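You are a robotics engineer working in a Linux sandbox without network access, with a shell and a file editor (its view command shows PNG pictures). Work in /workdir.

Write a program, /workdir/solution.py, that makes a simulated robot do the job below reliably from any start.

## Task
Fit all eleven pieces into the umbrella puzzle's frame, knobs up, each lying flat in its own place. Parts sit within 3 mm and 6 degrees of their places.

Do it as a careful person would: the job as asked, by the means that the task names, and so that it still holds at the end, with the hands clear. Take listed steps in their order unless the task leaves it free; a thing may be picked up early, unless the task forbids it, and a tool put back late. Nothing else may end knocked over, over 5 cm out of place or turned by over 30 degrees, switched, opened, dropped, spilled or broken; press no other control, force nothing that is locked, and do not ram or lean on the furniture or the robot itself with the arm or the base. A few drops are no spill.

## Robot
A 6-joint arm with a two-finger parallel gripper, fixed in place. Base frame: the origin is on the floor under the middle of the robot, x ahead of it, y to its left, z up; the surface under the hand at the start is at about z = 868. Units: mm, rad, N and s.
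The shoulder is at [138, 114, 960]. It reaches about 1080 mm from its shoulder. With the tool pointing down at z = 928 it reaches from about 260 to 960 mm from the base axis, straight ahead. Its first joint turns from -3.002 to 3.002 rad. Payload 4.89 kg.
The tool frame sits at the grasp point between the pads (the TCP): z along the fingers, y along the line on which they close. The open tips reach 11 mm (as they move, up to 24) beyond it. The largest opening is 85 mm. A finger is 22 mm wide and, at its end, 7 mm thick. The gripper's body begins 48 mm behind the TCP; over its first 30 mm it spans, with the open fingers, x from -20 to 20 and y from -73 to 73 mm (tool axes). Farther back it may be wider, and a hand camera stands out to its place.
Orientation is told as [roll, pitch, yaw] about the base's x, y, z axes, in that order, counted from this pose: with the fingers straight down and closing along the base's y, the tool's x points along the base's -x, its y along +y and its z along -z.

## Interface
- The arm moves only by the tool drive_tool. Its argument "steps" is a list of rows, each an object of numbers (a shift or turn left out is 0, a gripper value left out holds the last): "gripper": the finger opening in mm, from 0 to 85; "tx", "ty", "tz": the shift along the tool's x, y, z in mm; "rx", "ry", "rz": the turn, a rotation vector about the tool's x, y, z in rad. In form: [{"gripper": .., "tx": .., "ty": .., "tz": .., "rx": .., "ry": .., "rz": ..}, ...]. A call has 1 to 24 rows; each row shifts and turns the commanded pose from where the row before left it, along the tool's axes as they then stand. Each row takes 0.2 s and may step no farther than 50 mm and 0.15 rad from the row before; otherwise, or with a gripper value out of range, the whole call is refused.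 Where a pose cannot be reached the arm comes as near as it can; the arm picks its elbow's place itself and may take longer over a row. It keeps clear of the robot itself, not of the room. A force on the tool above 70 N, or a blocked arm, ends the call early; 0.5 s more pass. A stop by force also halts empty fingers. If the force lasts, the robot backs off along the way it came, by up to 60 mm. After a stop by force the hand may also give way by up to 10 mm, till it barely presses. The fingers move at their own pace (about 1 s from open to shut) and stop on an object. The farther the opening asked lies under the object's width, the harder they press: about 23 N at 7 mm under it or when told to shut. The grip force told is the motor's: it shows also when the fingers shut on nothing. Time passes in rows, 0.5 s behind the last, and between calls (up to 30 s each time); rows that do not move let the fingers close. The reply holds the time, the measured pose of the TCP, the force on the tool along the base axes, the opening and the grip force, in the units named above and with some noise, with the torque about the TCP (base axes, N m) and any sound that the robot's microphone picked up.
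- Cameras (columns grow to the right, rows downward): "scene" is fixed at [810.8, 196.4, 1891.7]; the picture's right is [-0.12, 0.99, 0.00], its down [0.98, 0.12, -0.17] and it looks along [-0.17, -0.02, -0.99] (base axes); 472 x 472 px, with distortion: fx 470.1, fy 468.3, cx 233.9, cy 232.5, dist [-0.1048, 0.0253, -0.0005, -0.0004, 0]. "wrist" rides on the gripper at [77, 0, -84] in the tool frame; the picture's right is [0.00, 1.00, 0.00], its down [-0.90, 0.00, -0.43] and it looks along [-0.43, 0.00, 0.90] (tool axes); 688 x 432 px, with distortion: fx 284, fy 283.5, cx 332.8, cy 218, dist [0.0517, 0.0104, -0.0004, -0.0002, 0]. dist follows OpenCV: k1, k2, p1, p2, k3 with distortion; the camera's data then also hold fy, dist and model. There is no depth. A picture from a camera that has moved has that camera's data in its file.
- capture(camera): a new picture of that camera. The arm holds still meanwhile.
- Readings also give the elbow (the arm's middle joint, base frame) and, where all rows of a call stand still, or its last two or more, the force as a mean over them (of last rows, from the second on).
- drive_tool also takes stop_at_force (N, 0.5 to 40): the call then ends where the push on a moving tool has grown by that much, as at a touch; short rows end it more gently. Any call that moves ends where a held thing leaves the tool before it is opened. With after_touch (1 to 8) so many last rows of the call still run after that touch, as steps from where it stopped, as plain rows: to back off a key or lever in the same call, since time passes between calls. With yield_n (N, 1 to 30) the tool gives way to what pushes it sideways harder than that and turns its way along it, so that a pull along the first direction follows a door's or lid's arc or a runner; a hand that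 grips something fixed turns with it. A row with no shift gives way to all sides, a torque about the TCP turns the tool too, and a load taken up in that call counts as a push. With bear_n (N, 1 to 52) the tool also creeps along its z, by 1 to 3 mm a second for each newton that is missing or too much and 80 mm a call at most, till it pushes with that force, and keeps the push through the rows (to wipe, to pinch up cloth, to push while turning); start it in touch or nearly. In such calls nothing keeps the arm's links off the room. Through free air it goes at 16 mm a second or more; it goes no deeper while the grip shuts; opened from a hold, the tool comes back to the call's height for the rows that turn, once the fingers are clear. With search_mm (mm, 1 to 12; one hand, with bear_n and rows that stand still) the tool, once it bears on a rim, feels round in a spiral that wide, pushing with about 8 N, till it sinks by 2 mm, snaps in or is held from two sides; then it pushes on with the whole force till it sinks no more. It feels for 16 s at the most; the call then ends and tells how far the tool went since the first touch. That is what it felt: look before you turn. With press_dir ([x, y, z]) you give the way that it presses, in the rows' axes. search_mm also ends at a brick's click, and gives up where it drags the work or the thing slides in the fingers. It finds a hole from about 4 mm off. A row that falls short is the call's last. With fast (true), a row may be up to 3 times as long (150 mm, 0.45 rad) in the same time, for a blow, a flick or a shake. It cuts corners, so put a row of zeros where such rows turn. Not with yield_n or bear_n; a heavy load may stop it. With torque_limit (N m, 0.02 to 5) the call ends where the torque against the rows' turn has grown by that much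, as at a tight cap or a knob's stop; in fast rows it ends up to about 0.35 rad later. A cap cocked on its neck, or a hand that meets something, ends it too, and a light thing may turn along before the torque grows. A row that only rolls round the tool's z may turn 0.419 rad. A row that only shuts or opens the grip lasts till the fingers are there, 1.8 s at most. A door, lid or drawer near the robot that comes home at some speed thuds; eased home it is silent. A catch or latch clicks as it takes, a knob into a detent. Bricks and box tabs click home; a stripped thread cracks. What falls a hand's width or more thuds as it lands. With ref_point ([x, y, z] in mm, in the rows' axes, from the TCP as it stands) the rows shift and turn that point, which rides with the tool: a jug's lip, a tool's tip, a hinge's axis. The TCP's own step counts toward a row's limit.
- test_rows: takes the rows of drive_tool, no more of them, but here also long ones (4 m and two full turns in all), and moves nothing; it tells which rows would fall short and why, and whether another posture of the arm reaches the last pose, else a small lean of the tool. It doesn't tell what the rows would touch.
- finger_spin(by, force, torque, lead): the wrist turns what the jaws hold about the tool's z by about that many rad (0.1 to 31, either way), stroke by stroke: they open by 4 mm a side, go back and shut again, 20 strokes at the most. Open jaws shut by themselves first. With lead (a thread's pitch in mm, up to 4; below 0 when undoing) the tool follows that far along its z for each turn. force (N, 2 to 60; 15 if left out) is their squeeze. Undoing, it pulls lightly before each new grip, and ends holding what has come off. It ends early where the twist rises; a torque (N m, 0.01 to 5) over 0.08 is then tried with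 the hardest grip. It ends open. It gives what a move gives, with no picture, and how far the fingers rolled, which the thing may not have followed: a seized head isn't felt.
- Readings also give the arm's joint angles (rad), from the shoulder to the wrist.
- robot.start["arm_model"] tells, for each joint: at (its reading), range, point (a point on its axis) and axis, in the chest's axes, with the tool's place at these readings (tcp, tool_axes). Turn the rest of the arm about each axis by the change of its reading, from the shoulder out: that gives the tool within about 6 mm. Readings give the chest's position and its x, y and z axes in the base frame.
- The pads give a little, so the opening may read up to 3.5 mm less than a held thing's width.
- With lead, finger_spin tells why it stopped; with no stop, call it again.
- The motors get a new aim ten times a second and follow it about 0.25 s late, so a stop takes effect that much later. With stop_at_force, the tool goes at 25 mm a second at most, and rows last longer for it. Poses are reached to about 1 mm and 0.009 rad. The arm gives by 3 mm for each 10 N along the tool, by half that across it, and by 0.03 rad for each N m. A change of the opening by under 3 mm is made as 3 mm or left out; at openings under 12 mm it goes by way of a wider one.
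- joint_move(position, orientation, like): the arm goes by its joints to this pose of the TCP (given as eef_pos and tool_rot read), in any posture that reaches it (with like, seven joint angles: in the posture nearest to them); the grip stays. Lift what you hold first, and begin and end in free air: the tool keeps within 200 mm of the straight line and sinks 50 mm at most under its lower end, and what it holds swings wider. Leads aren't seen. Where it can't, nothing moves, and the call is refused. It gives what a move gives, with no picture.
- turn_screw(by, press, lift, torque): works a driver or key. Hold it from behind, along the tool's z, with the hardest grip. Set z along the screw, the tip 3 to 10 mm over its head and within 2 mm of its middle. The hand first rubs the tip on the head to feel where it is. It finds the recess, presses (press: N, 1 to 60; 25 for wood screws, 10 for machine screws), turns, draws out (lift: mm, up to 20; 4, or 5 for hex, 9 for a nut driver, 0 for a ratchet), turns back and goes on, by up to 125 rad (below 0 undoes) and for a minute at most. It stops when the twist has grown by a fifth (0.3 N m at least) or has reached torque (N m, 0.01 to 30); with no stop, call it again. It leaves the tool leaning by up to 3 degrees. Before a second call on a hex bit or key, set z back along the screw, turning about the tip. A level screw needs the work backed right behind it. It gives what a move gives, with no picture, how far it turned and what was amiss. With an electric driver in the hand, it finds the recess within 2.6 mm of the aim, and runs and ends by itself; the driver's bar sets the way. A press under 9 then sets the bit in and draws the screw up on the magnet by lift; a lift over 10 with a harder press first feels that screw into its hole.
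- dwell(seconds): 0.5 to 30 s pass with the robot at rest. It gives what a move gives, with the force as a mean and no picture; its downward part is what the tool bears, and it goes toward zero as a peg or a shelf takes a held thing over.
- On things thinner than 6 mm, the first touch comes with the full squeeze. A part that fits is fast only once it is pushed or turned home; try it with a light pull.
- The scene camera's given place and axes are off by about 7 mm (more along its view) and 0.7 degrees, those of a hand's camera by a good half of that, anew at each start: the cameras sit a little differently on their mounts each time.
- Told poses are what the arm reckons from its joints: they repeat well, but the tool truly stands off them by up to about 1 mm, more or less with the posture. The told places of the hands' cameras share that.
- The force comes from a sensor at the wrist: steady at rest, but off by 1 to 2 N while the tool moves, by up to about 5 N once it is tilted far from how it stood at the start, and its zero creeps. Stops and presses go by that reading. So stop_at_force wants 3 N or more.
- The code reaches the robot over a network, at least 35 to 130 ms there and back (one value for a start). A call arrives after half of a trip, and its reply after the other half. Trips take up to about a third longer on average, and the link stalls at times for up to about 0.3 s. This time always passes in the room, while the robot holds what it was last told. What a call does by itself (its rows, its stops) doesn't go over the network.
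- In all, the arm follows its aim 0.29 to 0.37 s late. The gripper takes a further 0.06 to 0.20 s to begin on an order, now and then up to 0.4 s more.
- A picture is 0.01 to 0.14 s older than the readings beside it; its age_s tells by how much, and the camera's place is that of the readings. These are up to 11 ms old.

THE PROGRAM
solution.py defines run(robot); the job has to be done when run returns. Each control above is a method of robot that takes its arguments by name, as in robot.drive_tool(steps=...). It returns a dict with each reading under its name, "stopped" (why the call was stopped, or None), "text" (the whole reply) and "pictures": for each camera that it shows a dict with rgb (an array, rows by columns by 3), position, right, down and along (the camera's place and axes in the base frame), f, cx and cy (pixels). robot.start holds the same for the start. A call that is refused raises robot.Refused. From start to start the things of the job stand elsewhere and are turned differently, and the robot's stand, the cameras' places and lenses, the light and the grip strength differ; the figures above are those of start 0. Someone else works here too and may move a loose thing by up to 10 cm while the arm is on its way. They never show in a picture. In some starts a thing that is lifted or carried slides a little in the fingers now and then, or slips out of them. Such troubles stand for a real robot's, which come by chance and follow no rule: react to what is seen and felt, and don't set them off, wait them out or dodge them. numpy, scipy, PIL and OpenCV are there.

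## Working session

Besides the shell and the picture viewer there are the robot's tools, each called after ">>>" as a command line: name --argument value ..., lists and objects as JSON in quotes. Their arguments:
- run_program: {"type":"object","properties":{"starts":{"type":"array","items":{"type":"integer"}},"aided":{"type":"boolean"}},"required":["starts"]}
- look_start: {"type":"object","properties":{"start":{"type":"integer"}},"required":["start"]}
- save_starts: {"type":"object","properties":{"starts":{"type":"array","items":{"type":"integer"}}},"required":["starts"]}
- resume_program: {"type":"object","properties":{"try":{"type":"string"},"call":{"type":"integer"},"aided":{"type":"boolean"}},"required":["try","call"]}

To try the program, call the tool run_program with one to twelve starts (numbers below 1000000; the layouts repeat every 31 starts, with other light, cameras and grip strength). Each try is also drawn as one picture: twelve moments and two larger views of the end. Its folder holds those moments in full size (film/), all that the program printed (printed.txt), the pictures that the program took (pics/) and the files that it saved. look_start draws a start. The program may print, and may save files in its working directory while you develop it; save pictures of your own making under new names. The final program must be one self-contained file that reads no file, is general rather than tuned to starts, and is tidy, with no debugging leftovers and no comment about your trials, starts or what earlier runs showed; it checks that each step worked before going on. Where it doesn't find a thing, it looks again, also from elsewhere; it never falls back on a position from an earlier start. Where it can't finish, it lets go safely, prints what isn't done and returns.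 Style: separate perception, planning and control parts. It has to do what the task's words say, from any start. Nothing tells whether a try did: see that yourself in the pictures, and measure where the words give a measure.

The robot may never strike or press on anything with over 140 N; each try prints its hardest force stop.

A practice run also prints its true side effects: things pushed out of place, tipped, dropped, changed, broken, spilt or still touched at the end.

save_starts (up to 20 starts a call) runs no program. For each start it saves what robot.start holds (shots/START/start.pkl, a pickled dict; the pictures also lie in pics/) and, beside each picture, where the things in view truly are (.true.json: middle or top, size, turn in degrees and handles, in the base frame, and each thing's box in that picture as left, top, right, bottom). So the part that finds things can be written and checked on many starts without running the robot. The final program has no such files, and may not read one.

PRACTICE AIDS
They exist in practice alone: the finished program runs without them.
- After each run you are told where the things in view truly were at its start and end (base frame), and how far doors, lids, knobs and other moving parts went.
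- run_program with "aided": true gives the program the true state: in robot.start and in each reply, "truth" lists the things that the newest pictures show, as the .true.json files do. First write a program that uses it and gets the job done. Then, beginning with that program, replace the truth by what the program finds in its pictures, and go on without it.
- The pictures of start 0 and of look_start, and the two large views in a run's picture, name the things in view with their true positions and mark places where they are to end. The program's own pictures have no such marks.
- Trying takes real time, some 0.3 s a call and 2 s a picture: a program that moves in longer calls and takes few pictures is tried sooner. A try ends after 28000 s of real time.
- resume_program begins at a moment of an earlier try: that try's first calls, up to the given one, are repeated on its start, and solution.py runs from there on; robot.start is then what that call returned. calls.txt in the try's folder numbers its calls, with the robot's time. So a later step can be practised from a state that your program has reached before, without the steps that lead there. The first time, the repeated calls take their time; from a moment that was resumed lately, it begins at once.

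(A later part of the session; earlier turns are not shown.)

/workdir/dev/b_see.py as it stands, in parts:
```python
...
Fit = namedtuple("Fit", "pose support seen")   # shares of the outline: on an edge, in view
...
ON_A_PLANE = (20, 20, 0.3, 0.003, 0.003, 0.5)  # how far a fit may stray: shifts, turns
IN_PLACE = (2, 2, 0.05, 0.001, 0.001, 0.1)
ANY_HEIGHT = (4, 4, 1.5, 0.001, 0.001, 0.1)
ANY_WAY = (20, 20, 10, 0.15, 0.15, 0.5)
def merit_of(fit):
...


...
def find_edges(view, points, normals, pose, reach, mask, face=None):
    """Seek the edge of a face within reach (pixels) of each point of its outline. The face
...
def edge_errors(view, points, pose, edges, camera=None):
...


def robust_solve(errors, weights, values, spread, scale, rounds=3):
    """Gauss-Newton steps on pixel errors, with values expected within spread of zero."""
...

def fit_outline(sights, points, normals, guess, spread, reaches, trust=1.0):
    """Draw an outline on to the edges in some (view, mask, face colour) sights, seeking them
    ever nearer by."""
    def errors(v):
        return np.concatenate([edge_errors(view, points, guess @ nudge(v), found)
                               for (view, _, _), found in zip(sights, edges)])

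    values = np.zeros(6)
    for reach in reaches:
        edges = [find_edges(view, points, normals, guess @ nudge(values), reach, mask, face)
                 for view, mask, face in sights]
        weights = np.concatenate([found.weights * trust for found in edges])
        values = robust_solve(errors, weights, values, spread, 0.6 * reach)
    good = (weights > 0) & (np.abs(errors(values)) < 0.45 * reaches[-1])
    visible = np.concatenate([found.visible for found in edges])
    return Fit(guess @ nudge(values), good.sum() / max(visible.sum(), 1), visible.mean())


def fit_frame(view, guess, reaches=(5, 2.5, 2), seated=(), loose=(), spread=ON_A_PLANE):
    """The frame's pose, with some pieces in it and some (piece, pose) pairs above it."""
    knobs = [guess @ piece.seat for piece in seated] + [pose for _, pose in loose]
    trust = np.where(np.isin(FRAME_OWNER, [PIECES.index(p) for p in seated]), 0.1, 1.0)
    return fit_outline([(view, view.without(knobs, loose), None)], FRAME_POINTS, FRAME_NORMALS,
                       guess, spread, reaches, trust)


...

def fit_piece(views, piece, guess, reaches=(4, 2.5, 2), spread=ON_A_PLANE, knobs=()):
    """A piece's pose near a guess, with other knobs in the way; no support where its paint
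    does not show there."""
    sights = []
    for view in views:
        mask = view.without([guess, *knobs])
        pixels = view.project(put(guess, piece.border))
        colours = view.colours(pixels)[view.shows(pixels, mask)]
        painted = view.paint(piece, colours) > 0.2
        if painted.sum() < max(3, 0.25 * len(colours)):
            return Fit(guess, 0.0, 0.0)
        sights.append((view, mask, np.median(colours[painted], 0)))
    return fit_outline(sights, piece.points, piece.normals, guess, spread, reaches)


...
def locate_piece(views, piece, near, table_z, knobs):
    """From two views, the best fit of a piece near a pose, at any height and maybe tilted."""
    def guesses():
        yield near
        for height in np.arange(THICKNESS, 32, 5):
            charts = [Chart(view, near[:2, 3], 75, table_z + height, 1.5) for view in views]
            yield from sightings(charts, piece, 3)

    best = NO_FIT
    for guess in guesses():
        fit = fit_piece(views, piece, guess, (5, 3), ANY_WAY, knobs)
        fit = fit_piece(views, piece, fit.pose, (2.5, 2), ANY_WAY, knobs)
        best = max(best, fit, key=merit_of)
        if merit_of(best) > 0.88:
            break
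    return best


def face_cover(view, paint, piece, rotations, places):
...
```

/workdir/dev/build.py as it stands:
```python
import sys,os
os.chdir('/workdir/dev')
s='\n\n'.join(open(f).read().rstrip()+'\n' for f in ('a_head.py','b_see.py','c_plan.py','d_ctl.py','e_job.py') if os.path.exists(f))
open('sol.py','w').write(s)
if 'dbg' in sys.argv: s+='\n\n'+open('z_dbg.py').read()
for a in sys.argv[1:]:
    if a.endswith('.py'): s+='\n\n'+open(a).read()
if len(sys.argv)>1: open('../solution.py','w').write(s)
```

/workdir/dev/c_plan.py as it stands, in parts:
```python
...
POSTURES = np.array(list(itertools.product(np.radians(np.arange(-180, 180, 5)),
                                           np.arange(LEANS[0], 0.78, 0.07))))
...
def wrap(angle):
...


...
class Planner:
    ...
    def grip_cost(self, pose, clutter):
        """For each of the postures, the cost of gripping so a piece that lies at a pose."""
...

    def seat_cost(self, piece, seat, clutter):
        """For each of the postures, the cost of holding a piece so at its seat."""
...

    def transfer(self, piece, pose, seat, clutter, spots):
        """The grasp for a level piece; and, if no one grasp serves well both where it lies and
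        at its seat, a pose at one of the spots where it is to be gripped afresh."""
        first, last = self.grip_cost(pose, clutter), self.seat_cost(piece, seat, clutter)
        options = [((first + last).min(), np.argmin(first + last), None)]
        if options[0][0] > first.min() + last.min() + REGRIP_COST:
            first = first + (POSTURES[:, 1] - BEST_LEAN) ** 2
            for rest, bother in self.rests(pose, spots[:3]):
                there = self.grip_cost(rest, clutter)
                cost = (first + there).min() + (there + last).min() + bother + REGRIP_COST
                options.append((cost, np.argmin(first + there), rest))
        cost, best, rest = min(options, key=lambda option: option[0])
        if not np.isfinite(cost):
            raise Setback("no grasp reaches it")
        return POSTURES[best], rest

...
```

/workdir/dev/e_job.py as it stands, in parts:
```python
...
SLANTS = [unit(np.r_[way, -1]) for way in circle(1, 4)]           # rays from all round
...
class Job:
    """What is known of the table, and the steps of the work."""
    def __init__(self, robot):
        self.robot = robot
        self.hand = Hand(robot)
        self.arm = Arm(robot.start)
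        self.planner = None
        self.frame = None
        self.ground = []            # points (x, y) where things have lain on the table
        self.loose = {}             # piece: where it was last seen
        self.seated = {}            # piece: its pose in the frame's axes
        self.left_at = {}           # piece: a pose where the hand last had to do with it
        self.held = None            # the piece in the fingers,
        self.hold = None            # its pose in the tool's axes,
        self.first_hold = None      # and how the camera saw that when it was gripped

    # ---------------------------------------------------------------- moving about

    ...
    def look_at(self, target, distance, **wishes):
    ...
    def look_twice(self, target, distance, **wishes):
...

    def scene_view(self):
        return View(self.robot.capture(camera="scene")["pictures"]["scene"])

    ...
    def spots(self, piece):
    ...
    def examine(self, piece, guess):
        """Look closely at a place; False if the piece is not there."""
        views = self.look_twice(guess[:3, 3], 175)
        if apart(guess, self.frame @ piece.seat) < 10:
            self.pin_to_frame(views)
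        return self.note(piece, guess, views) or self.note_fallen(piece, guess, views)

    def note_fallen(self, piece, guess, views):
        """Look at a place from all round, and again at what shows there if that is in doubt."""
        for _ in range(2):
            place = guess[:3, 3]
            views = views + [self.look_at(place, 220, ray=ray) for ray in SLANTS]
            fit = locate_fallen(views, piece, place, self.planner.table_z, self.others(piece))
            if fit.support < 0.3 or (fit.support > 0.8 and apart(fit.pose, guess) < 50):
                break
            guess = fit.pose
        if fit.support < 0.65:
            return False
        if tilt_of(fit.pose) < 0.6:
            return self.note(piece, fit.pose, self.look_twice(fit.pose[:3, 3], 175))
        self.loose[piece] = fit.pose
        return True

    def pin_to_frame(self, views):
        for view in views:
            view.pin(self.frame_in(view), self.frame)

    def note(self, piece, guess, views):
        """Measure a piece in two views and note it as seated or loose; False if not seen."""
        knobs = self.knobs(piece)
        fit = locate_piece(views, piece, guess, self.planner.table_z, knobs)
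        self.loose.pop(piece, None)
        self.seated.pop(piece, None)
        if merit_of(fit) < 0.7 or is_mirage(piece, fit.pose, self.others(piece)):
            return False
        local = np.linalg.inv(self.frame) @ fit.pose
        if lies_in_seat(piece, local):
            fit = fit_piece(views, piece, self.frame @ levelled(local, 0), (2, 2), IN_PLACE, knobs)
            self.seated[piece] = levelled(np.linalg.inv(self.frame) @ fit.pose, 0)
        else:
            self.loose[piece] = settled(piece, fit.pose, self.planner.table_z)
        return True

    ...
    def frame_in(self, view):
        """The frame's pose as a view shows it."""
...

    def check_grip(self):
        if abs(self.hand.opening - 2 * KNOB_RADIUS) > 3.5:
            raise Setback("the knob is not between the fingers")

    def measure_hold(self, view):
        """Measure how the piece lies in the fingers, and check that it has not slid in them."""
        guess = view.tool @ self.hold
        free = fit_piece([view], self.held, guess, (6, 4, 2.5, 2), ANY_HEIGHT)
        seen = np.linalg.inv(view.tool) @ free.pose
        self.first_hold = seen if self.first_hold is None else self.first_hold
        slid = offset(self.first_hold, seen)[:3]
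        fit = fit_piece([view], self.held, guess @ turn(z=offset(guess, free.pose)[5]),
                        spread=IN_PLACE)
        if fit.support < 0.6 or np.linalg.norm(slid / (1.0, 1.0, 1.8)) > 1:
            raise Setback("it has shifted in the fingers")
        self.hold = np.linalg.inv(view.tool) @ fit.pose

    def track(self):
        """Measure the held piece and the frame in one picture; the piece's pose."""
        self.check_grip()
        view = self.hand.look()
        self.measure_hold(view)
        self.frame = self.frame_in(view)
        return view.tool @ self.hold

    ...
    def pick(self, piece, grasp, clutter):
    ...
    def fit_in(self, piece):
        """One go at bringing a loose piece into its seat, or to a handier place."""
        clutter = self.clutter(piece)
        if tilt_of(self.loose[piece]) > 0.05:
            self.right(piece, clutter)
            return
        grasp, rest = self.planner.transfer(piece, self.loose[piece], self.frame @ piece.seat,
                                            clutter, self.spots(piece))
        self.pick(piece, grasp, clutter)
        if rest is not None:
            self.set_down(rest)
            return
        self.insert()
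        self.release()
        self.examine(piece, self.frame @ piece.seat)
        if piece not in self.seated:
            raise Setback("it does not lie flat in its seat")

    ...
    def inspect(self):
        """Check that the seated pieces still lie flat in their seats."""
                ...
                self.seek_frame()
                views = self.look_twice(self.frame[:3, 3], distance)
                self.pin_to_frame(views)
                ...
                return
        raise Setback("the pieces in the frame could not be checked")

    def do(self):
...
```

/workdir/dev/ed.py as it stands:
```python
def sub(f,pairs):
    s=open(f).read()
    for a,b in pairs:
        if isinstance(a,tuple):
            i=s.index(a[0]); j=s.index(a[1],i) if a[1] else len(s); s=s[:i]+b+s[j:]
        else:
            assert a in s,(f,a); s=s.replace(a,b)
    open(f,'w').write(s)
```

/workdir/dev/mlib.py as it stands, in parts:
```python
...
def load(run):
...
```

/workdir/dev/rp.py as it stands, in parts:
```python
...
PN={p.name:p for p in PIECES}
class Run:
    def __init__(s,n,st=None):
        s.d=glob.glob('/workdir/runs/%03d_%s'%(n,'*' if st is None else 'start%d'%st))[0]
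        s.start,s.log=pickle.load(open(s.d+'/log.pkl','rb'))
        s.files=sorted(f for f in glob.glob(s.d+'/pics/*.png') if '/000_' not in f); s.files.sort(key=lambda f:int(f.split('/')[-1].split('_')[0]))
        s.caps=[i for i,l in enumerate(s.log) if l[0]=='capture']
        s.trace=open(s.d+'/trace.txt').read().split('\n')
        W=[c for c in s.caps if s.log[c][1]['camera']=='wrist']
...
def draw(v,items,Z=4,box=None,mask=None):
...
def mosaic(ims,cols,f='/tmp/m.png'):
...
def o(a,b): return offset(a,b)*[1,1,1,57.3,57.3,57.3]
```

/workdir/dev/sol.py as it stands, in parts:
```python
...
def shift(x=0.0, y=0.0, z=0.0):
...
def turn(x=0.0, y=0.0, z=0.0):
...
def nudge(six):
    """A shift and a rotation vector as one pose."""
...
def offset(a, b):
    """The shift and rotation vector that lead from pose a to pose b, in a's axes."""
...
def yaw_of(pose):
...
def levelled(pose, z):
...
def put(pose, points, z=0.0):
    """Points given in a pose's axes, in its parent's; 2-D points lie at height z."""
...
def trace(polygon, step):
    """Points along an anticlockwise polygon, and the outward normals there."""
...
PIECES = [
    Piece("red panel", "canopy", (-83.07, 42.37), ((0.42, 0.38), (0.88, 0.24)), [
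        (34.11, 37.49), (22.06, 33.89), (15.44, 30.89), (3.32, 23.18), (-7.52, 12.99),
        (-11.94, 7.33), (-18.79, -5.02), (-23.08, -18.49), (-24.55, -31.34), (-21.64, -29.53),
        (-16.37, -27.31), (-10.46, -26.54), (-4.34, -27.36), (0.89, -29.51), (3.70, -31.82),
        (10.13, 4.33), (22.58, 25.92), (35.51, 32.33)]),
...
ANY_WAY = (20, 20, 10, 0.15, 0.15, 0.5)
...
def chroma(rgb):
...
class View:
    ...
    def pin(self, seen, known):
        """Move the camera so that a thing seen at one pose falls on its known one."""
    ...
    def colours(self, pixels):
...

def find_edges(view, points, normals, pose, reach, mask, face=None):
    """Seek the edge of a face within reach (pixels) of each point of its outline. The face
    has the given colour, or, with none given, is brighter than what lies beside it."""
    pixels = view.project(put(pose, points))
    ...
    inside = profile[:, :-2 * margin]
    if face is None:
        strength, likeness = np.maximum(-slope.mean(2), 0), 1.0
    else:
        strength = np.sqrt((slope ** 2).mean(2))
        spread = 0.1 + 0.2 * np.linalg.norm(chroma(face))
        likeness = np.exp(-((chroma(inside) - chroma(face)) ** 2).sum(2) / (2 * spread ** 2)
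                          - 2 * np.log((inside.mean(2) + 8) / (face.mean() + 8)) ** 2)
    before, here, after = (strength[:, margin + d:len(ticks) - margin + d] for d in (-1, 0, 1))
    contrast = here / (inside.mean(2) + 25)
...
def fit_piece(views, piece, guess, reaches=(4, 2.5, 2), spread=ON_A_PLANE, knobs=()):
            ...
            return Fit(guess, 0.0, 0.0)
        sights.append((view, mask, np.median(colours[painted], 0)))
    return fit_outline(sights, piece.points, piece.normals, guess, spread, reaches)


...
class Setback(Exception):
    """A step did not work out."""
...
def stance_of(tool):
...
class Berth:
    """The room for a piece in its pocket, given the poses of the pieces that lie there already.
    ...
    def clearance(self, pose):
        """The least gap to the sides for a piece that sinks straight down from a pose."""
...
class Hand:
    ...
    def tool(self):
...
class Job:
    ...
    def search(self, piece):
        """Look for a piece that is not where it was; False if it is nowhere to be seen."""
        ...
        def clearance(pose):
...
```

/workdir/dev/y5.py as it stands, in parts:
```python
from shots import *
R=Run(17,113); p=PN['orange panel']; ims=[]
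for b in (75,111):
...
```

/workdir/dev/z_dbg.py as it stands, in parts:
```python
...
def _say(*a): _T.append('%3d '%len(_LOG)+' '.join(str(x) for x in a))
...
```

View /tmp/m.png

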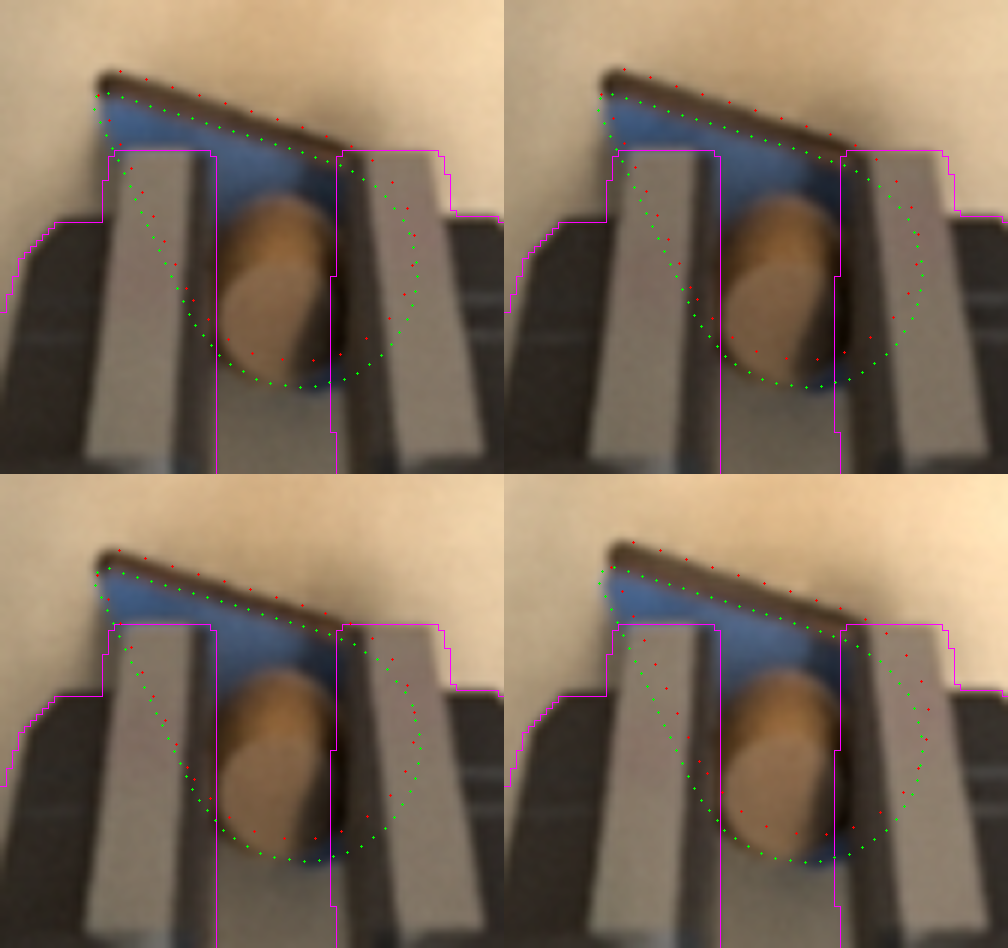

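```bash
cd /workdir/dev; cat > y7.py <<'E'
from rp import *
import sys
for d in sorted(glob.glob('/workdir/runs/01[67]_*')):
    st,log=pickle.load(open(d+'/log.pkl','rb'))
    T=open(d+'/trace.txt').read().split('\n'); out=[]; last=None
    for l in T:
        w=l.split()
        if len(w)>1 and w[1]=='PICK': mode='i'; first=True
        if len(w)>1 and w[1]=='SETDOWN': mode='d'
        if len(w)>3 and w[1]=='FEEL' and mode=='i' and w[3]!='None':
            i=int(w[0]); s=[x[3] for x in log[:i] if x[3]][-1]; z=float(w[5])
            y=put(s['hold'],(0,0,12))[1]
            if first: out.append('%s %+.2f'%(s['held'][:2],y)); first=False
            if z>3: out[-1]+='R'
    print(d.split('/')[-1][4:],*out,sep='|')
E
python3 y7.py
```

```text
start15|re +0.04|or +0.08|ye +0.04|gr -0.01|pu +0.02|ha -0.10|wh -0.11|gr +0.14|la -0.07|me -0.17|sm -0.25
start17|re +0.15|or -0.04|ye +0.19|gr +0.28|pu +0.25|ha +0.17|wh +0.08|gr +0.16|la +0.25|me +0.07|sm +0.46
start18|pu -0.06|gr +0.14|ye +0.02|or +0.15|re +0.21|ha -0.09|gr +0.04|wh +0.11|la +0.00|me +0.13|sm +0.13
start19|re +0.08|or +0.26|ye +0.25|gr +0.16|pu +0.19|ha -0.14|wh +0.16|gr +0.14|la +0.19|me -0.01|sm +0.00
start1021|re +0.05|or +0.14|ye +0.02|gr +0.13|pu +0.11|ha +0.19|gr +0.12|wh +0.08|la +0.13|me +0.05|sm +0.33
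start1115|re -0.34|or -0.06|ye -0.05|gr -0.06|pu -0.07|ha -0.44|gr -0.16|la +0.00|me -0.51|sm -0.21
start113|re -0.15|or -0.19|or -0.10|or -0.19|ye -0.14|gr -0.07|pu -0.12|ha -0.05|wh -0.26|gr -0.05|la -0.13|me +0.02RRR|sm -0.62
start14|re -0.02|or +0.35|ye +0.37|gr +0.32|pu +0.18|ha -0.02|wh +0.20|gr +0.29|la +0.36|me +0.62|sm -0.31
start238|re +0.00|or +0.09|ye +0.14|gr +0.24|pu +0.19|ha -0.06|wh +0.25|gr +0.12|la +0.22|me +0.08|sm +0.43
start332|re -0.08|or -0.10|ye -0.04|gr -0.20|pu -0.12|ha +0.17|wh -0.20|gr -0.12|la -0.15|me -0.24|sm -0.52
start426|re +0.09|or +0.14|ye +0.29|gr +0.13|pu +0.12|ha -0.15|wh +0.04|gr +0.18|la +0.12|me +0.01|sm -0.44RRRRR|sm -0.39RRR
start520|re +0.06|or +0.21|ye +0.14|gr +0.05|pu +0.30|ha +0.01|wh +0.11|gr +0.20|la +0.10|me -0.03|sm +0.51
start645|re +0.18|or +0.27|ye +0.23|gr +0.31|pu +0.15|ha -0.03|wh +0.00|gr +0.06|la -0.01|me +0.04|sm -0.07
start739|re +0.06|or +0.11|ye +0.25|gr +0.32|pu +0.27|ha -0.16|gr +0.22|wh +0.07|la +0.25|me +0.20|sm +0.44
start833|pu +0.06|gr +0.15|ye +0.11|or +0.15|re +0.19|ha +0.20|gr -0.11|wh +0.19|la +0.19|me +0.11|sm +0.51
start927|re +0.03|or +0.12|ye +0.27|gr +0.07|pu +0.19|ha -0.17|wh +0.13|gr +0.17RR|la +0.15|me -0.08|sm -0.30RRR
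```

```bash
cd /workdir/dev; cat > /tmp/e.py <<'E'
from ed import sub
sub('b_see.py',[
("ANY_HEIGHT = ","BETWEEN_PADS = (2, 0.1, 0.05, 0.001, 0.001, 0.1)\nANY_HEIGHT = "),
(("def fit_outline(","def fit_frame("),'''def fit_outline(sights, points, normals, guess, spread, reaches, trust=1.0, skew=0.0):
    """Draw an outline on to the edges in some (view, mask, face colour) sights, seeking them
    ever nearer by. The spread counts along the guess's axes, turned by skew."""
    def pose_at(v):
        return guess @ turn(z=skew) @ nudge(v) @ turn(z=-skew)

    def errors(v):
        return np.concatenate([edge_errors(view, points, pose_at(v), found)
                               for (view, _, _), found in zip(sights, edges)])

    values = np.zeros(6)
    for reach in reaches:
        edges = [find_edges(view, points, normals, pose_at(values), reach, mask, face)
                 for view, mask, face in sights]
        weights = np.concatenate([found.weights * trust for found in edges])
        values = robust_solve(errors, weights, values, spread, 0.6 * reach)
    good = (weights > 0) & (np.abs(errors(values)) < 0.45 * reaches[-1])
    visible = np.concatenate([found.visible for found in edges])
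    return Fit(pose_at(values), good.sum() / max(visible.sum(), 1), visible.mean())


'''),
("spread=ON_A_PLANE, knobs=()):","spread=ON_A_PLANE, knobs=(), skew=0.0):"),
("piece.normals, guess, spread, reaches)","piece.normals, guess, spread, reaches, skew=skew)"),
('''    """From two views, the best fit of a piece near a pose, at any height and maybe tilted."""''',
'''    """From two views, the best fit of a piece near a pose: at another height or tilt only
    where that fits clearly better."""'''),
('''        if merit_of(best) > 0.88:
            break
    return best
''','''        if merit_of(best) > 0.88:
            break
    plain = fit_piece(views, piece, near, (2.5, 2), IN_PLACE, knobs)
    return plain if merit_of(plain) > merit_of(best) - 0.03 else best
''')])
E
PYTHONPATH=. python3 /tmp/e.py; python3 build.py; python3 y5.py | grep -v '^\[('
cat > y8.py <<'E'
from rp import *
import sys,re
rows=[]
for d in sorted(glob.glob('/workdir/runs/01[67]_*')):
    R=Run(int(d.split('/')[-1][:3]),int(d.split('start')[-1])); log=R.log; ys=[]
    for l in R.trace:
        w=l.split()
        if len(w)>1 and w[1]=='PICK': mode='i'; first=True
        if len(w)>1 and w[1]=='SETDOWN': mode='d'
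        if len(w)>3 and w[1]=='FEEL' and mode=='i' and w[3]!='None':
            i=int(w[0]); v=R.view(i); s=v.st; p=PN[s['held']]
            f=np.array([float(x) for x in re.search(r'\[(.*?)\]',l).group(1).split()]); z=f[2]; P=p.seat@nudge(f/[1,1,1,57.3,57.3,57.3])
            g=v.tool@s['hold']; old=fit_piece([v],p,g,spread=IN_PLACE).pose
            if first: ys.append((np.linalg.inv(v.tool)@old)[1,3]); first=False
            B=Berth(p,{PN[k]:q for k,q in s['seated'].items()}); cl=[B.clearance(P)]
            for sd in (.15,.08,.03):
                g=v.tool@shift(y=np.median(ys)-s['hold'][1,3])@s['hold']
                new=fit_piece([v],p,g,spread=(2,sd,*IN_PLACE[2:]),skew=stance_of(v.tool)[3]-yaw_of(g)).pose
                cl.append(B.clearance(P@np.linalg.inv(old)@new))
            rows.append((d.split('start')[-1],p.name,z>3,np.array(cl)))
for r in rows:
    if r[2] or (r[1].startswith('sm')): print(*r)
for nm in ('handle','small','medium',''):
    A=np.array([r[3] for r in rows if not r[2] and r[1].startswith(nm)]); print(nm,len(A),np.percentile(A,[0,10,50],axis=0).ravel())
E
python3 y8.py
```

```text
0.8356643356643356 [ 0.02 -0.45  0.03  0.02 -0.    0.18]
0.8671328671328671 [ 0.5  -0.2   3.28 -5.92 -2.48  0.09]
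15 small raindrop False [0.19 0.07 0.04 0.03]
17 small raindrop False [0.18 0.24 0.24 0.23]
18 small raindrop False [0.21 0.32 0.35 0.37]
19 small raindrop False [0.31 0.3  0.28 0.3 ]
1021 small raindrop False [0.3  0.33 0.37 0.38]
1115 small raindrop False [-0.    0.01  0.    0.01]
113 medium raindrop True [-0.17 -0.23 -0.27 -0.3 ]
113 medium raindrop True [0.1  0.06 0.03 0.  ]
113 medium raindrop True [-0.16 -0.24 -0.29 -0.31]
113 small raindrop False [0.02 0.39 0.4  0.41]
14 small raindrop False [0.43 0.15 0.1  0.07]
238 small raindrop False [ 0.46 -0.01 -0.07 -0.08]
332 small raindrop False [0.41 0.24 0.2  0.18]
426 small raindrop True [0.09 0.12 0.1  0.14]
426 small raindrop True [ 0.06 -0.38 -0.41 -0.43]
426 small raindrop True [ 0.07 -0.56 -0.61 -0.59]
426 small raindrop True [-0.11 -0.01 -0.17 -0.05]
426 small raindrop True [-0.33 -0.49 -0.64 -0.67]
426 small raindrop True [ 0.51 -0.15 -0.18 -0.22]
426 small raindrop True [0.39 0.21 0.17 0.16]
426 small raindrop True [ 0.15 -0.15 -0.19 -0.17]
426 small raindrop False [0.16 0.1  0.09 0.07]
520 small raindrop False [0.06 0.05 0.03 0.03]
645 small raindrop False [-0.    0.2   0.21  0.23]
739 small raindrop False [0.39 0.24 0.2  0.19]
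833 small raindrop False [0.06 0.05 0.07 0.07]
927 grey cloud True [-0.07 -0.06 -0.1  -0.14]
927 grey cloud True [-0.31 -0.31 -0.31 -0.31]
927 small raindrop True [-0.07 -0.25 -0.29 -0.3 ]
927 small raindrop True [-0.02 -0.17 -0.19 -0.21]
927 small raindrop True [-0.48 -0.5  -0.51 -0.51]
927 small raindrop False [-0.23 -0.16 -0.18 -0.15]
handle 16 [-0.2  -0.21 -0.23 -0.26 -0.02 -0.05 -0.11 -0.2   0.18  0.16  0.17  0.13]
small 16 [-0.23 -0.16 -0.18 -0.15 -0.   -0.   -0.03 -0.04  0.19  0.18  0.15  0.13]
medium 16 [-0.65 -0.48 -0.47 -0.48 -0.33 -0.35 -0.37 -0.39  0.23  0.18  0.14  0.11]
 177 [-0.65 -0.48 -0.47 -0.48 -0.19 -0.18 -0.19 -0.2   0.19  0.18  0.17  0.17]
```

```bash
cd /workdir/dev; cat > /tmp/e.py <<'E'
from ed import sub
sub('b_see.py',[("BETWEEN_PADS = (2, 0.1,","BETWEEN_PADS = (2, 0.12,"),("merit_of(best) - 0.03","merit_of(best) - 0.07")])
sub('e_job.py',[("""        self.first_hold = None      # and how the camera saw that when it was gripped
""","""        self.first_hold = None      # and how the camera saw that when it was gripped
        self.midlines = []          # where gripped knobs were seen along the tool's y
"""),
(("    def measure_hold(","    def track("),'''    def measure_hold(self, view):
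        """Measure how the piece lies in the fingers, and check that it has not slid in them.
        The pads centre every knob alike, which helps where they hide most of an outline."""
        rough = fit_piece([view], self.held, view.tool @ self.hold, (6, 4, 2.5, 2), ANY_HEIGHT)
        seen = np.linalg.inv(view.tool) @ rough.pose
        if self.first_hold is None:
            self.first_hold = seen
            self.midlines.append(seen[1, 3])
        guess = (view.tool @ shift(y=np.median(self.midlines) - self.hold[1, 3]) @ self.hold
                 @ turn(z=offset(self.hold, seen)[5]))
        fit = fit_piece([view], self.held, guess, spread=BETWEEN_PADS,
                        skew=stance_of(view.tool)[3] - yaw_of(guess))
        slid = offset(self.first_hold, seen)[:3]
        if fit.support < 0.6 or np.linalg.norm(slid / (1.0, 1.0, 1.8)) > 1:
            raise Setback("it has shifted in the fingers")
        self.hold = np.linalg.inv(view.tool) @ fit.pose

''')])
E
PYTHONPATH=. python3 /tmp/e.py; python3 build.py; python3 y5.py | grep -v '^\[('; cd ../runs; for d in 017_*; do grep -B3 "SETBACK it has shifted" $d/trace.txt | grep " fit " | tail -n 4| sed "s/^/$d /" | cut -c1-120; done
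```

```text
0.8356643356643356 [ 0.02 -0.45  0.03  0.02 -0.    0.18]
0.8671328671328671 [ 0.5  -0.2   3.28 -5.92 -2.48  0.09]
017_start113 161   fit yellow panel 0.97 0.61 [-0.18 -0.12 0.01 0.00 -0.00 0.05]
017_start113 165   fit yellow panel 0.92 0.60 [-0.11 -0.06 -2.28 0.00 -0.00 -0.11]
017_start113 165   fit yellow panel 0.84 0.61 [-0.58 -0.35 -0.00 -0.00 0.00 0.15]
017_start14 242   fit medium raindrop 1.00 0.43 [-0.29 0.39 0.00 0.00 -0.00 -0.03]
017_start14 246   fit medium raindrop 0.22 0.37 [5.02 -7.39 -0.04 0.00 0.00 -2.20]
017_start14 246   fit medium raindrop 0.24 0.33 [1.59 -1.73 0.00 0.00 -0.00 2.85]
017_start426 177   fit handle 0.73 0.51 [0.83 2.13 -0.00 0.00 -0.00 -0.29]
017_start426 296   fit small raindrop 0.95 0.33 [0.26 -0.00 0.00 0.00 -0.00 -0.02]
017_start426 300   fit small raindrop 0.62 0.31 [-0.18 0.22 -0.01 0.00 -0.00 -1.10]
017_start426 300   fit small raindrop 0.57 0.31 [-0.45 0.04 -0.00 0.00 -0.00 -0.56]
017_start520  40   fit red panel 0.62 0.65 [0.17 -0.18 -0.02 -0.00 0.00 -0.34]
017_start520 261   fit small raindrop 0.91 0.34 [-0.25 -0.35 0.00 0.00 -0.00 -0.07]
017_start520 264   fit small raindrop 0.39 0.34 [2.05 1.47 0.15 -0.00 0.00 0.73]
017_start520 264   fit small raindrop 0.74 0.34 [-0.14 0.10 0.00 0.00 -0.00 -1.35]
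017_start739 197   fit handle 0.97 0.69 [0.13 -0.07 0.01 -0.00 0.00 -0.04]
017_start739 201   fit handle 0.95 0.68 [0.37 -0.50 -9.14 -0.01 -0.01 0.01]
017_start739 201   fit handle 0.23 0.69 [-0.87 -0.16 -0.01 -0.00 0.00 -0.41]
017_start833  38   fit purple panel 0.95 0.63 [-0.45 -0.03 0.00 0.00 0.00 -0.01]
017_start833  42   fit purple panel 0.64 0.62 [-0.12 0.19 -0.39 -0.00 -0.00 0.10]
017_start833  42   fit purple panel 0.59 0.63 [-0.12 0.19 -0.00 -0.00 -0.00 0.07]
```

```bash
cd /workdir/dev; grep -B8 "SETBACK it has shifted" ../runs/017_start520/trace.txt | head -9 | cut -c1-120; cat > y9.py <<'E'
from rp import *
ims=[]
for st,ii in ((833,(38,42)),(520,(36,40)),(426,(296,300))):
    R=Run(17,st)
    for i in ii:
        v=R.view(i); s=v.st; p=PN[s['held']]; g=v.tool@s['hold']
        f=fit_piece([v],p,g,spread=IN_PLACE); f2=fit_piece([v],p,g,spread=ANY_WAY); print(st,i,f.support,f2.support,o(g,f2.pose),s['opening'],[(t['centre'],t['tilt']) for t in v.truth if 'piece' in t['name'] and t['centre'][2]>890])
        ims.append(draw(v,[(put(f.pose,p.points),(0,255,0))],3 if st!=426 else 5))
mosaic(ims,2)
R=Run(17,113); p=PN['orange panel'];b=111
vs=[R.view(i) for i in R.wrist if b-4<i<=b]; s=vs[-1].st
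for v in vs: v.pin(fit_frame(v,levelled(s['frame'],s['back'][2,3]+15),seated=[PN[k] for k in s['seated']]).pose,s['frame'])
g=s['frame']@p.seat
f=fit_piece(vs,p,g,(2.5,2),IN_PLACE); print(f.support,o(g,f.pose))
for v in vs: f=fit_piece([v],p,g,(2.5,2),IN_PLACE); print(f.support,o(g,f.pose))
E
python3 y9.py
```

```text
 31 PICK red panel [0.79 0.42] t 66.5
 33   fit red panel 0.96 0.97 [0.16 -0.24 0.00 0.00 -0.00 -0.04]
 35   hold [-5.14 0.00 28.94] w 11.6
 35   seat [0.01 -0.01 0.00 0.00 0.00 0.01] play 0.58
 36   fit red panel 0.99 0.65 [0.07 0.40 0.07 0.00 -0.00 -0.10]
 36   fit red panel 0.99 0.65 [0.07 0.40 0.00 0.00 -0.00 0.00]
 40   fit red panel 0.95 0.64 [0.14 -0.16 -3.38 -0.00 0.00 0.30]
 40   fit red panel 0.62 0.65 [0.17 -0.18 -0.02 -0.00 0.00 -0.34]
 40 SETBACK it has shifted in the fingers
833 38 0.9545454545454546 0.9636363636363636 [-0.43 -0.07  0.19 -0.09  0.09  0.01] 11.6 []
833 42 0.6 0.6454545454545455 [-0.09  0.15 -1.09 -3.27  3.11  0.12] 11.6 [([821.0, 227.0, 928.0], 0)]
520 36 0.9911504424778761 0.9911504424778761 [-0.    0.36  0.12  0.78  0.71 -0.09] 11.6 []
520 40 0.6283185840707964 0.9642857142857143 [ 0.07 -0.18 -3.59 -1.26 -1.19  0.26] 11.6 [([931.0, 18.0, 923.0], 0)]
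426 296 0.9545454545454546 0.9090909090909091 [ 0.12  0.16  0.83  0.04 -0.32  0.52] 12.0 []
426 300 0.6666666666666666 0.6666666666666666 [-0.39  0.04 -0.36  0.11  0.48 -2.04] 12.0 [([798.0, 195.0, 929.0], 1)]
0.7342657342657343 [ 0.21 -0.54  0.04  0.03 -0.   -0.06]
0.8391608391608392 [ 0.25 -0.54  0.02  0.   -0.   -0.03]
0.6153846153846154 [ 0.16 -0.55  0.02  0.02 -0.   -0.05]
```

View /tmp/m.png

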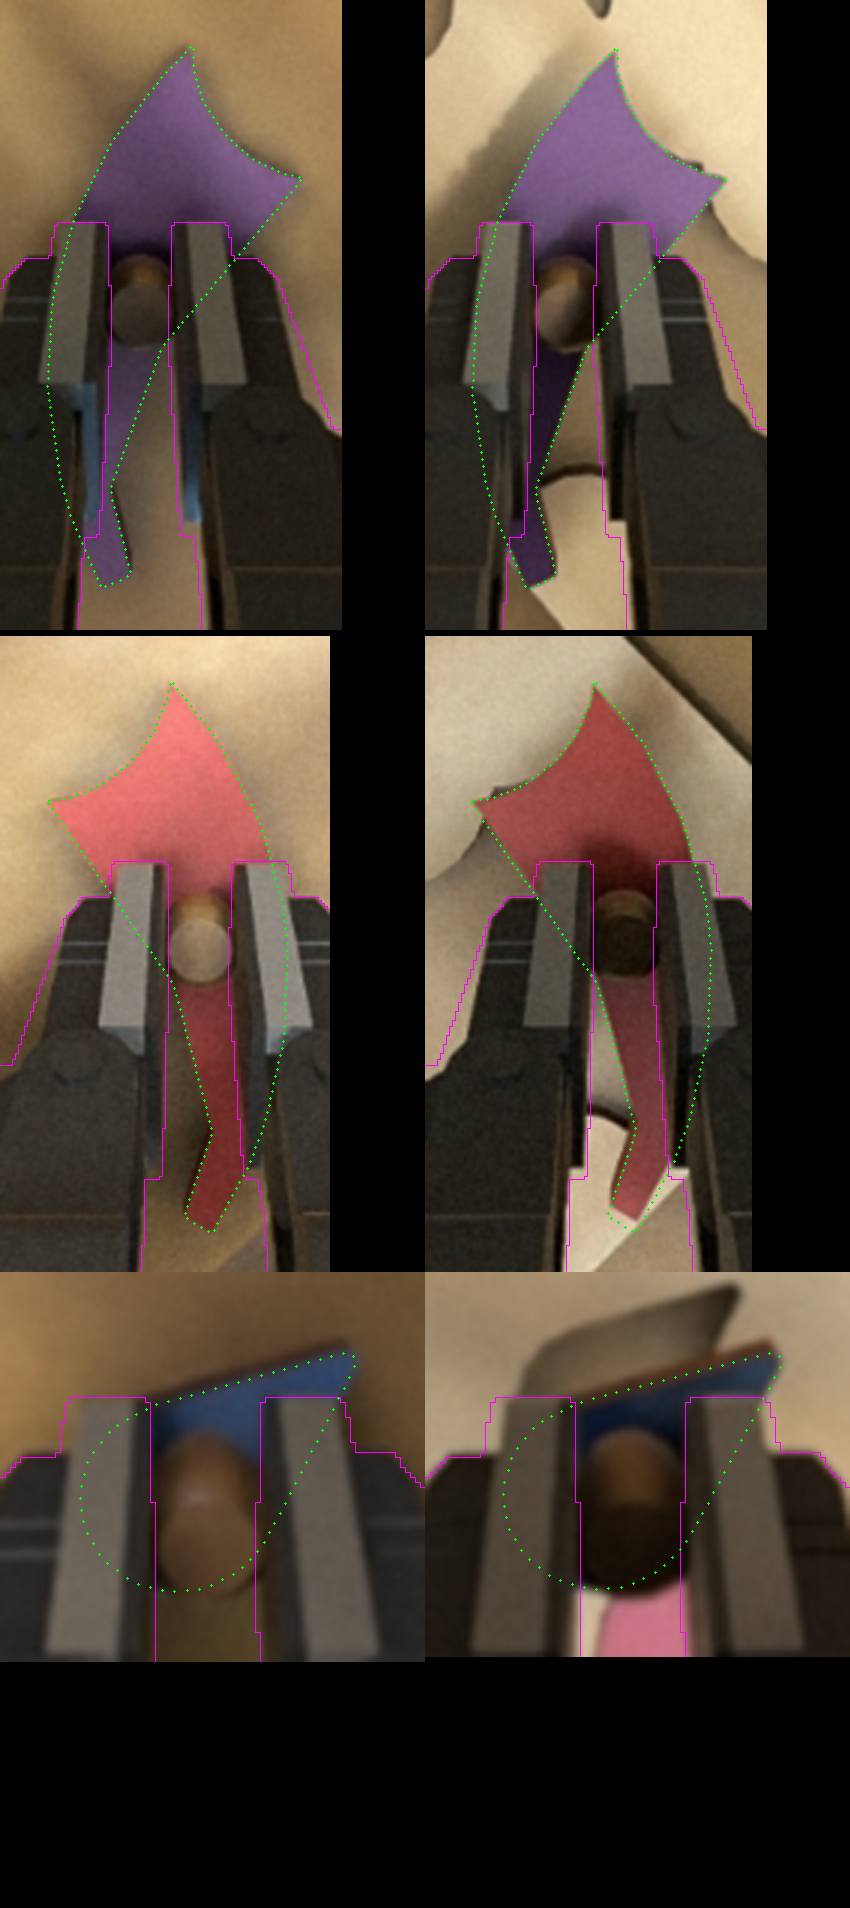

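```bash
cd /workdir/dev; cp sol.py old17.py; cat > /tmp/e.py <<'E'
from ed import sub
sub('b_see.py',[
('''def find_edges(view, points, normals, pose, reach, mask, face=None):
    """Seek the edge of a face within reach (pixels) of each point of its outline. The face
    has the given colour, or, with none given, is brighter than what lies beside it."""''',
'''def shade_match(rgb, shade):
    """From 0 to 1: how like a shade some colours are, in chroma and in brightness."""
    spread = 0.1 + 0.2 * np.linalg.norm(chroma(shade))
    return np.exp(-((chroma(rgb) - chroma(shade)) ** 2).sum(-1) / (2 * spread ** 2)
                  - 2 * np.log((rgb.mean(-1) + 8) / (shade.mean() + 8)) ** 2)


def find_edges(view, points, normals, pose, reach, mask, shades=None):
    """Seek the edge of a face within reach (pixels) of each point of its outline. The face
    shows the given shades, or, with none given, is brighter than what lies beside it."""'''),
("    if face is None:","    if shades is None:"),
(("        spread = 0.1 + 0.2 * np.linalg.norm(chroma(face))","    before, here, after"),
"        likeness = np.max([shade_match(inside, shade) for shade in shades], 0)\n"),
("(view, mask, face colour) sights, seeking them\n    ever nearer by.","(view, mask, shades) sights, seeking them ever\n    nearer by."),
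("""reach, mask, face)
                 for view, mask, face in sights]""","""reach, mask, shades)
                 for view, mask, shades in sights]"""),
("np.median(colours[painted], 0)))","np.percentile(colours[painted], (10, 50, 90), axis=0)))")])
E
PYTHONPATH=. python3 /tmp/e.py; python3 build.py; python3 y9.py;python3 y5.py | grep -v '^\[('
cat > y10.py <<'E'
from rp import *
import old17 as O
res=[]
for d in sorted(glob.glob('/workdir/runs/01[67]_*')):
    R=Run(int(d.split('/')[-1][:3]),int(d.split('start')[-1])); last=None;k=0
    for i in R.wrist:
        s=R.log[i-1][3]
        k=k+1 if s['held']==last else 0; last=s['held']
        if not s['held'] or k>2: continue
        v=R.view(i); p=PN[s['held']]; g=v.tool@s['hold']
        a=O.fit_piece([v],p,g,(6,4,2.5,2),ANY_HEIGHT); b=fit_piece([v],p,g,(6,4,2.5,2),ANY_HEIGHT)
        A,B=[np.linalg.inv(v.tool)@f.pose for f in (a,b)]
        if k==0: A0,B0=A,B
        res.append((d.split('start')[-1],i,p.name,k,a.support,b.support,o(A0,A),o(B0,B)))
S=np.array([r[4:6] for r in res]); print(len(S),np.percentile(S,[1,3,10,50],axis=0))
for j in (6,7): print(np.percentile(np.abs([r[j] for r in res if r[3]]),[50,90,97],axis=0)[:,[0,1,2,5]].round(2).tolist())
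for r in res:
    if min(r[4:6])<.8: print(*r[:4],'%.2f %.2f'%r[4:6],r[7][:3])
E
python3 y10.py
```

```text
833 38 0.9545454545454546 0.9636363636363636 [-0.42 -0.07  0.19 -0.16  0.17  0.01] 11.6 []
833 42 0.7454545454545455 0.8363636363636363 [-0.05  0.09 -1.36 -4.57  5.18  0.14] 11.6 [([821.0, 227.0, 928.0], 0)]
520 36 0.9911504424778761 0.9911504424778761 [-0.    0.36  0.2   0.94  1.05 -0.09] 11.6 []
520 40 0.7079646017699115 0.9642857142857143 [ 0.06 -0.17 -3.65 -1.46 -1.55  0.26] 11.6 [([931.0, 18.0, 923.0], 0)]
426 296 0.9545454545454546 0.9545454545454546 [ 0.09  0.17  0.8   0.05 -0.24  0.36] 12.0 []
426 300 0.6190476190476191 0.6190476190476191 [-0.22  0.12 -0.32  0.1   0.48 -1.37] 12.0 [([798.0, 195.0, 929.0], 1)]
0.7307692307692307 [ 0.2  -0.56  0.05  0.03 -0.   -0.02]
0.8391608391608392 [ 0.25 -0.57  0.03  0.   -0.    0.04]
0.6153846153846154 [ 0.16 -0.55  0.02  0.02 -0.   -0.04]
0.8356643356643356 [ 0.01 -0.47  0.03  0.02 -0.    0.19]
0.8601398601398601 [ 0.52 -0.18  3.24 -5.88 -2.47  0.07]
579 [[0.75 0.78]
 [0.81 0.84]
 [0.87 0.9 ]
 [0.96 0.97]]
[[0.07, 0.05, 0.19, 0.13], [0.25, 0.17, 0.53, 0.93], [0.47, 0.29, 0.81, 5.09]]
[[0.08, 0.05, 0.19, 0.13], [0.26, 0.18, 0.61, 0.95], [0.46, 0.3, 0.98, 4.84]]
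17 383 small raindrop 1 0.68 0.83 [ 0.13  0.3  -0.57]
18 398 small raindrop 1 0.78 0.78 [ 0.06  0.29 -0.56]
19 39 red panel 1 0.75 0.77 [ 0.19 -0.05 -0.22]
1021 122 purple panel 1 0.78 0.77 [ 0.27 -0.1  -0.07]
113 246 handle 0 0.79 1.00 [-0.  0.  0.]
14 246 medium raindrop 1 0.75 0.95 [ 0.53  0.38 -1.02]
426 177 handle 1 0.79 0.78 [ 0.93  2.27 -1.53]
426 300 small raindrop 1 0.59 0.59 [-0.2   0.1  -0.04]
520 245 medium raindrop 1 0.68 0.97 [-0.17 -0.38 -1.56]
520 264 small raindrop 1 0.32 0.78 [-0.12  0.14 -0.26]
739 179 purple panel 1 0.78 0.78 [ 0.03 -0.03  0.21]
833 42 purple panel 1 0.61 0.80 [-0.1   0.18 -0.7 ]
833 62 purple panel 1 0.75 0.77 [-0.   -0.13 -0.73]
833 178 grey cloud 1 0.79 0.91 [-0.14 -0.06 -0.34]
833 226 large raindrop 1 0.77 0.81 [-0.37 -0.04 -1.46]
```

```bash
cd /workdir/dev; cat > /tmp/e.py <<'E'
from ed import sub
sub('b_see.py',[
("""        if painted.sum() < max(3, 0.25 * len(colours)):
            return Fit(guess, 0.0, 0.0)
        sights.append((view, mask, np.percentile(colours[painted], (10, 50, 90), axis=0)))
""","""        if painted.sum() >= max(3, 0.25 * len(colours)):
            sights.append((view, mask, np.percentile(colours[painted], (10, 50, 90), axis=0)))
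    if 2 * len(sights) <= len(views):
        return Fit(guess, 0.0, 0.0)
"""),
('"""From two views, the best fit of a piece near a pose: at another height or tilt only\n    where that fits clearly better."""',
 '"""From several views, the best fit of a piece near a pose: at another height or tilt only\n    where that fits clearly better."""')])
sub('c_plan.py',[
(("    def transfer(","        options = [((first + last)"),'''    def transfer(self, piece, pose, seat, clutter, spots, tried):
        """The grasp for a level piece, rather not one tried before; and, if no one grasp serves
        well both where it lies and at its seat, a pose at one of the spots to grip it afresh."""
        first, last = self.grip_cost(pose, clutter), self.seat_cost(piece, seat, clutter)
        for heading, _ in tried:
            last = last + 0.3 * np.exp(-(wrap(POSTURES[:, 0] - heading) / 0.4) ** 2)
''')])
sub('e_job.py',[
("fit.support < 0.6 or np.linalg.norm(slid / (1.0, 1.0, 1.8)) > 1","fit.support < 0.45 or np.linalg.norm(slid / (1.0, 1.0, 2.0)) > 1"),
("""        self.held = None            # the piece""","""        self.tried = {piece: [] for piece in PIECES}    # the grasps used on each
        self.held = None            # the piece"""),
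("""clutter, self.spots(piece))
        self.pick(""","""clutter, self.spots(piece), self.tried[piece])
        self.tried[piece].append(grasp)
        self.pick("""),
("    def scene_view(self):",'''    def look_round(self, target):
        return [self.look_at(target, 220, ray=ray) for ray in SLANTS]

    def scene_view(self):'''),
("views + [self.look_at(place, 220, ray=ray) for ray in SLANTS]","views + self.look_round(place)"),
("            self.pin_to_frame(views)\n        return self.note","            views = self.pinned(views)\n        return self.note"),
(("    def pin_to_frame(","    def note("),'''    def pinned(self, views):
        """Views made to agree on where the frame is."""
        for view in views:
            view.pin(self.frame_in(view), self.frame)
        return views

'''),
("Measure a piece in two views and note","Measure a piece in some views and note"),
("    def check_grip(self):",'''    def check_seat(self, piece, views):
        """Note whether a piece lies in its seat; if pinned views leave a doubt, look all round."""
        seat = self.frame @ piece.seat
        self.note(piece, seat, views)
        if piece not in self.seated:
            self.note(piece, seat, views + self.pinned(self.look_round(seat[:3, 3])))

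    def check_grip(self):'''),
("""        self.examine(piece, self.frame @ piece.seat)
        if piece not in self.seated:
            raise""","""        self.check_seat(piece, self.pinned(self.look_twice((self.frame @ piece.seat)[:3, 3], 175)))
        if piece not in self.seated:
            raise"""),
(("                views = self.look_twice(self.frame[:3, 3], distance)","                return\n        raise Setback(\"the pieces in"),
"""                views = self.pinned(self.look_twice(self.frame[:3, 3], distance))
                for piece in list(self.seated):
                    self.check_seat(piece, views)
""")])
E
PYTHONPATH=. python3 /tmp/e.py; python3 build.py; grep -n "pin_to_frame" e_job.py
cat > x6.py <<'E'
_cs=Job.check_seat
def _cs2(s,p,views):
    _cs(s,p,views)
    if p in s.seated and p not in _done:
        _done.add(p); seat=s.frame@p.seat; _say('ROUND',p.name); s.note(p,seat,views+s.pinned(s.look_round(seat[:3,3])))
_done=set()
if True: Job.check_seat=_cs2
E
python3 build.py dbg x6.py
```

```text
(no output)
```

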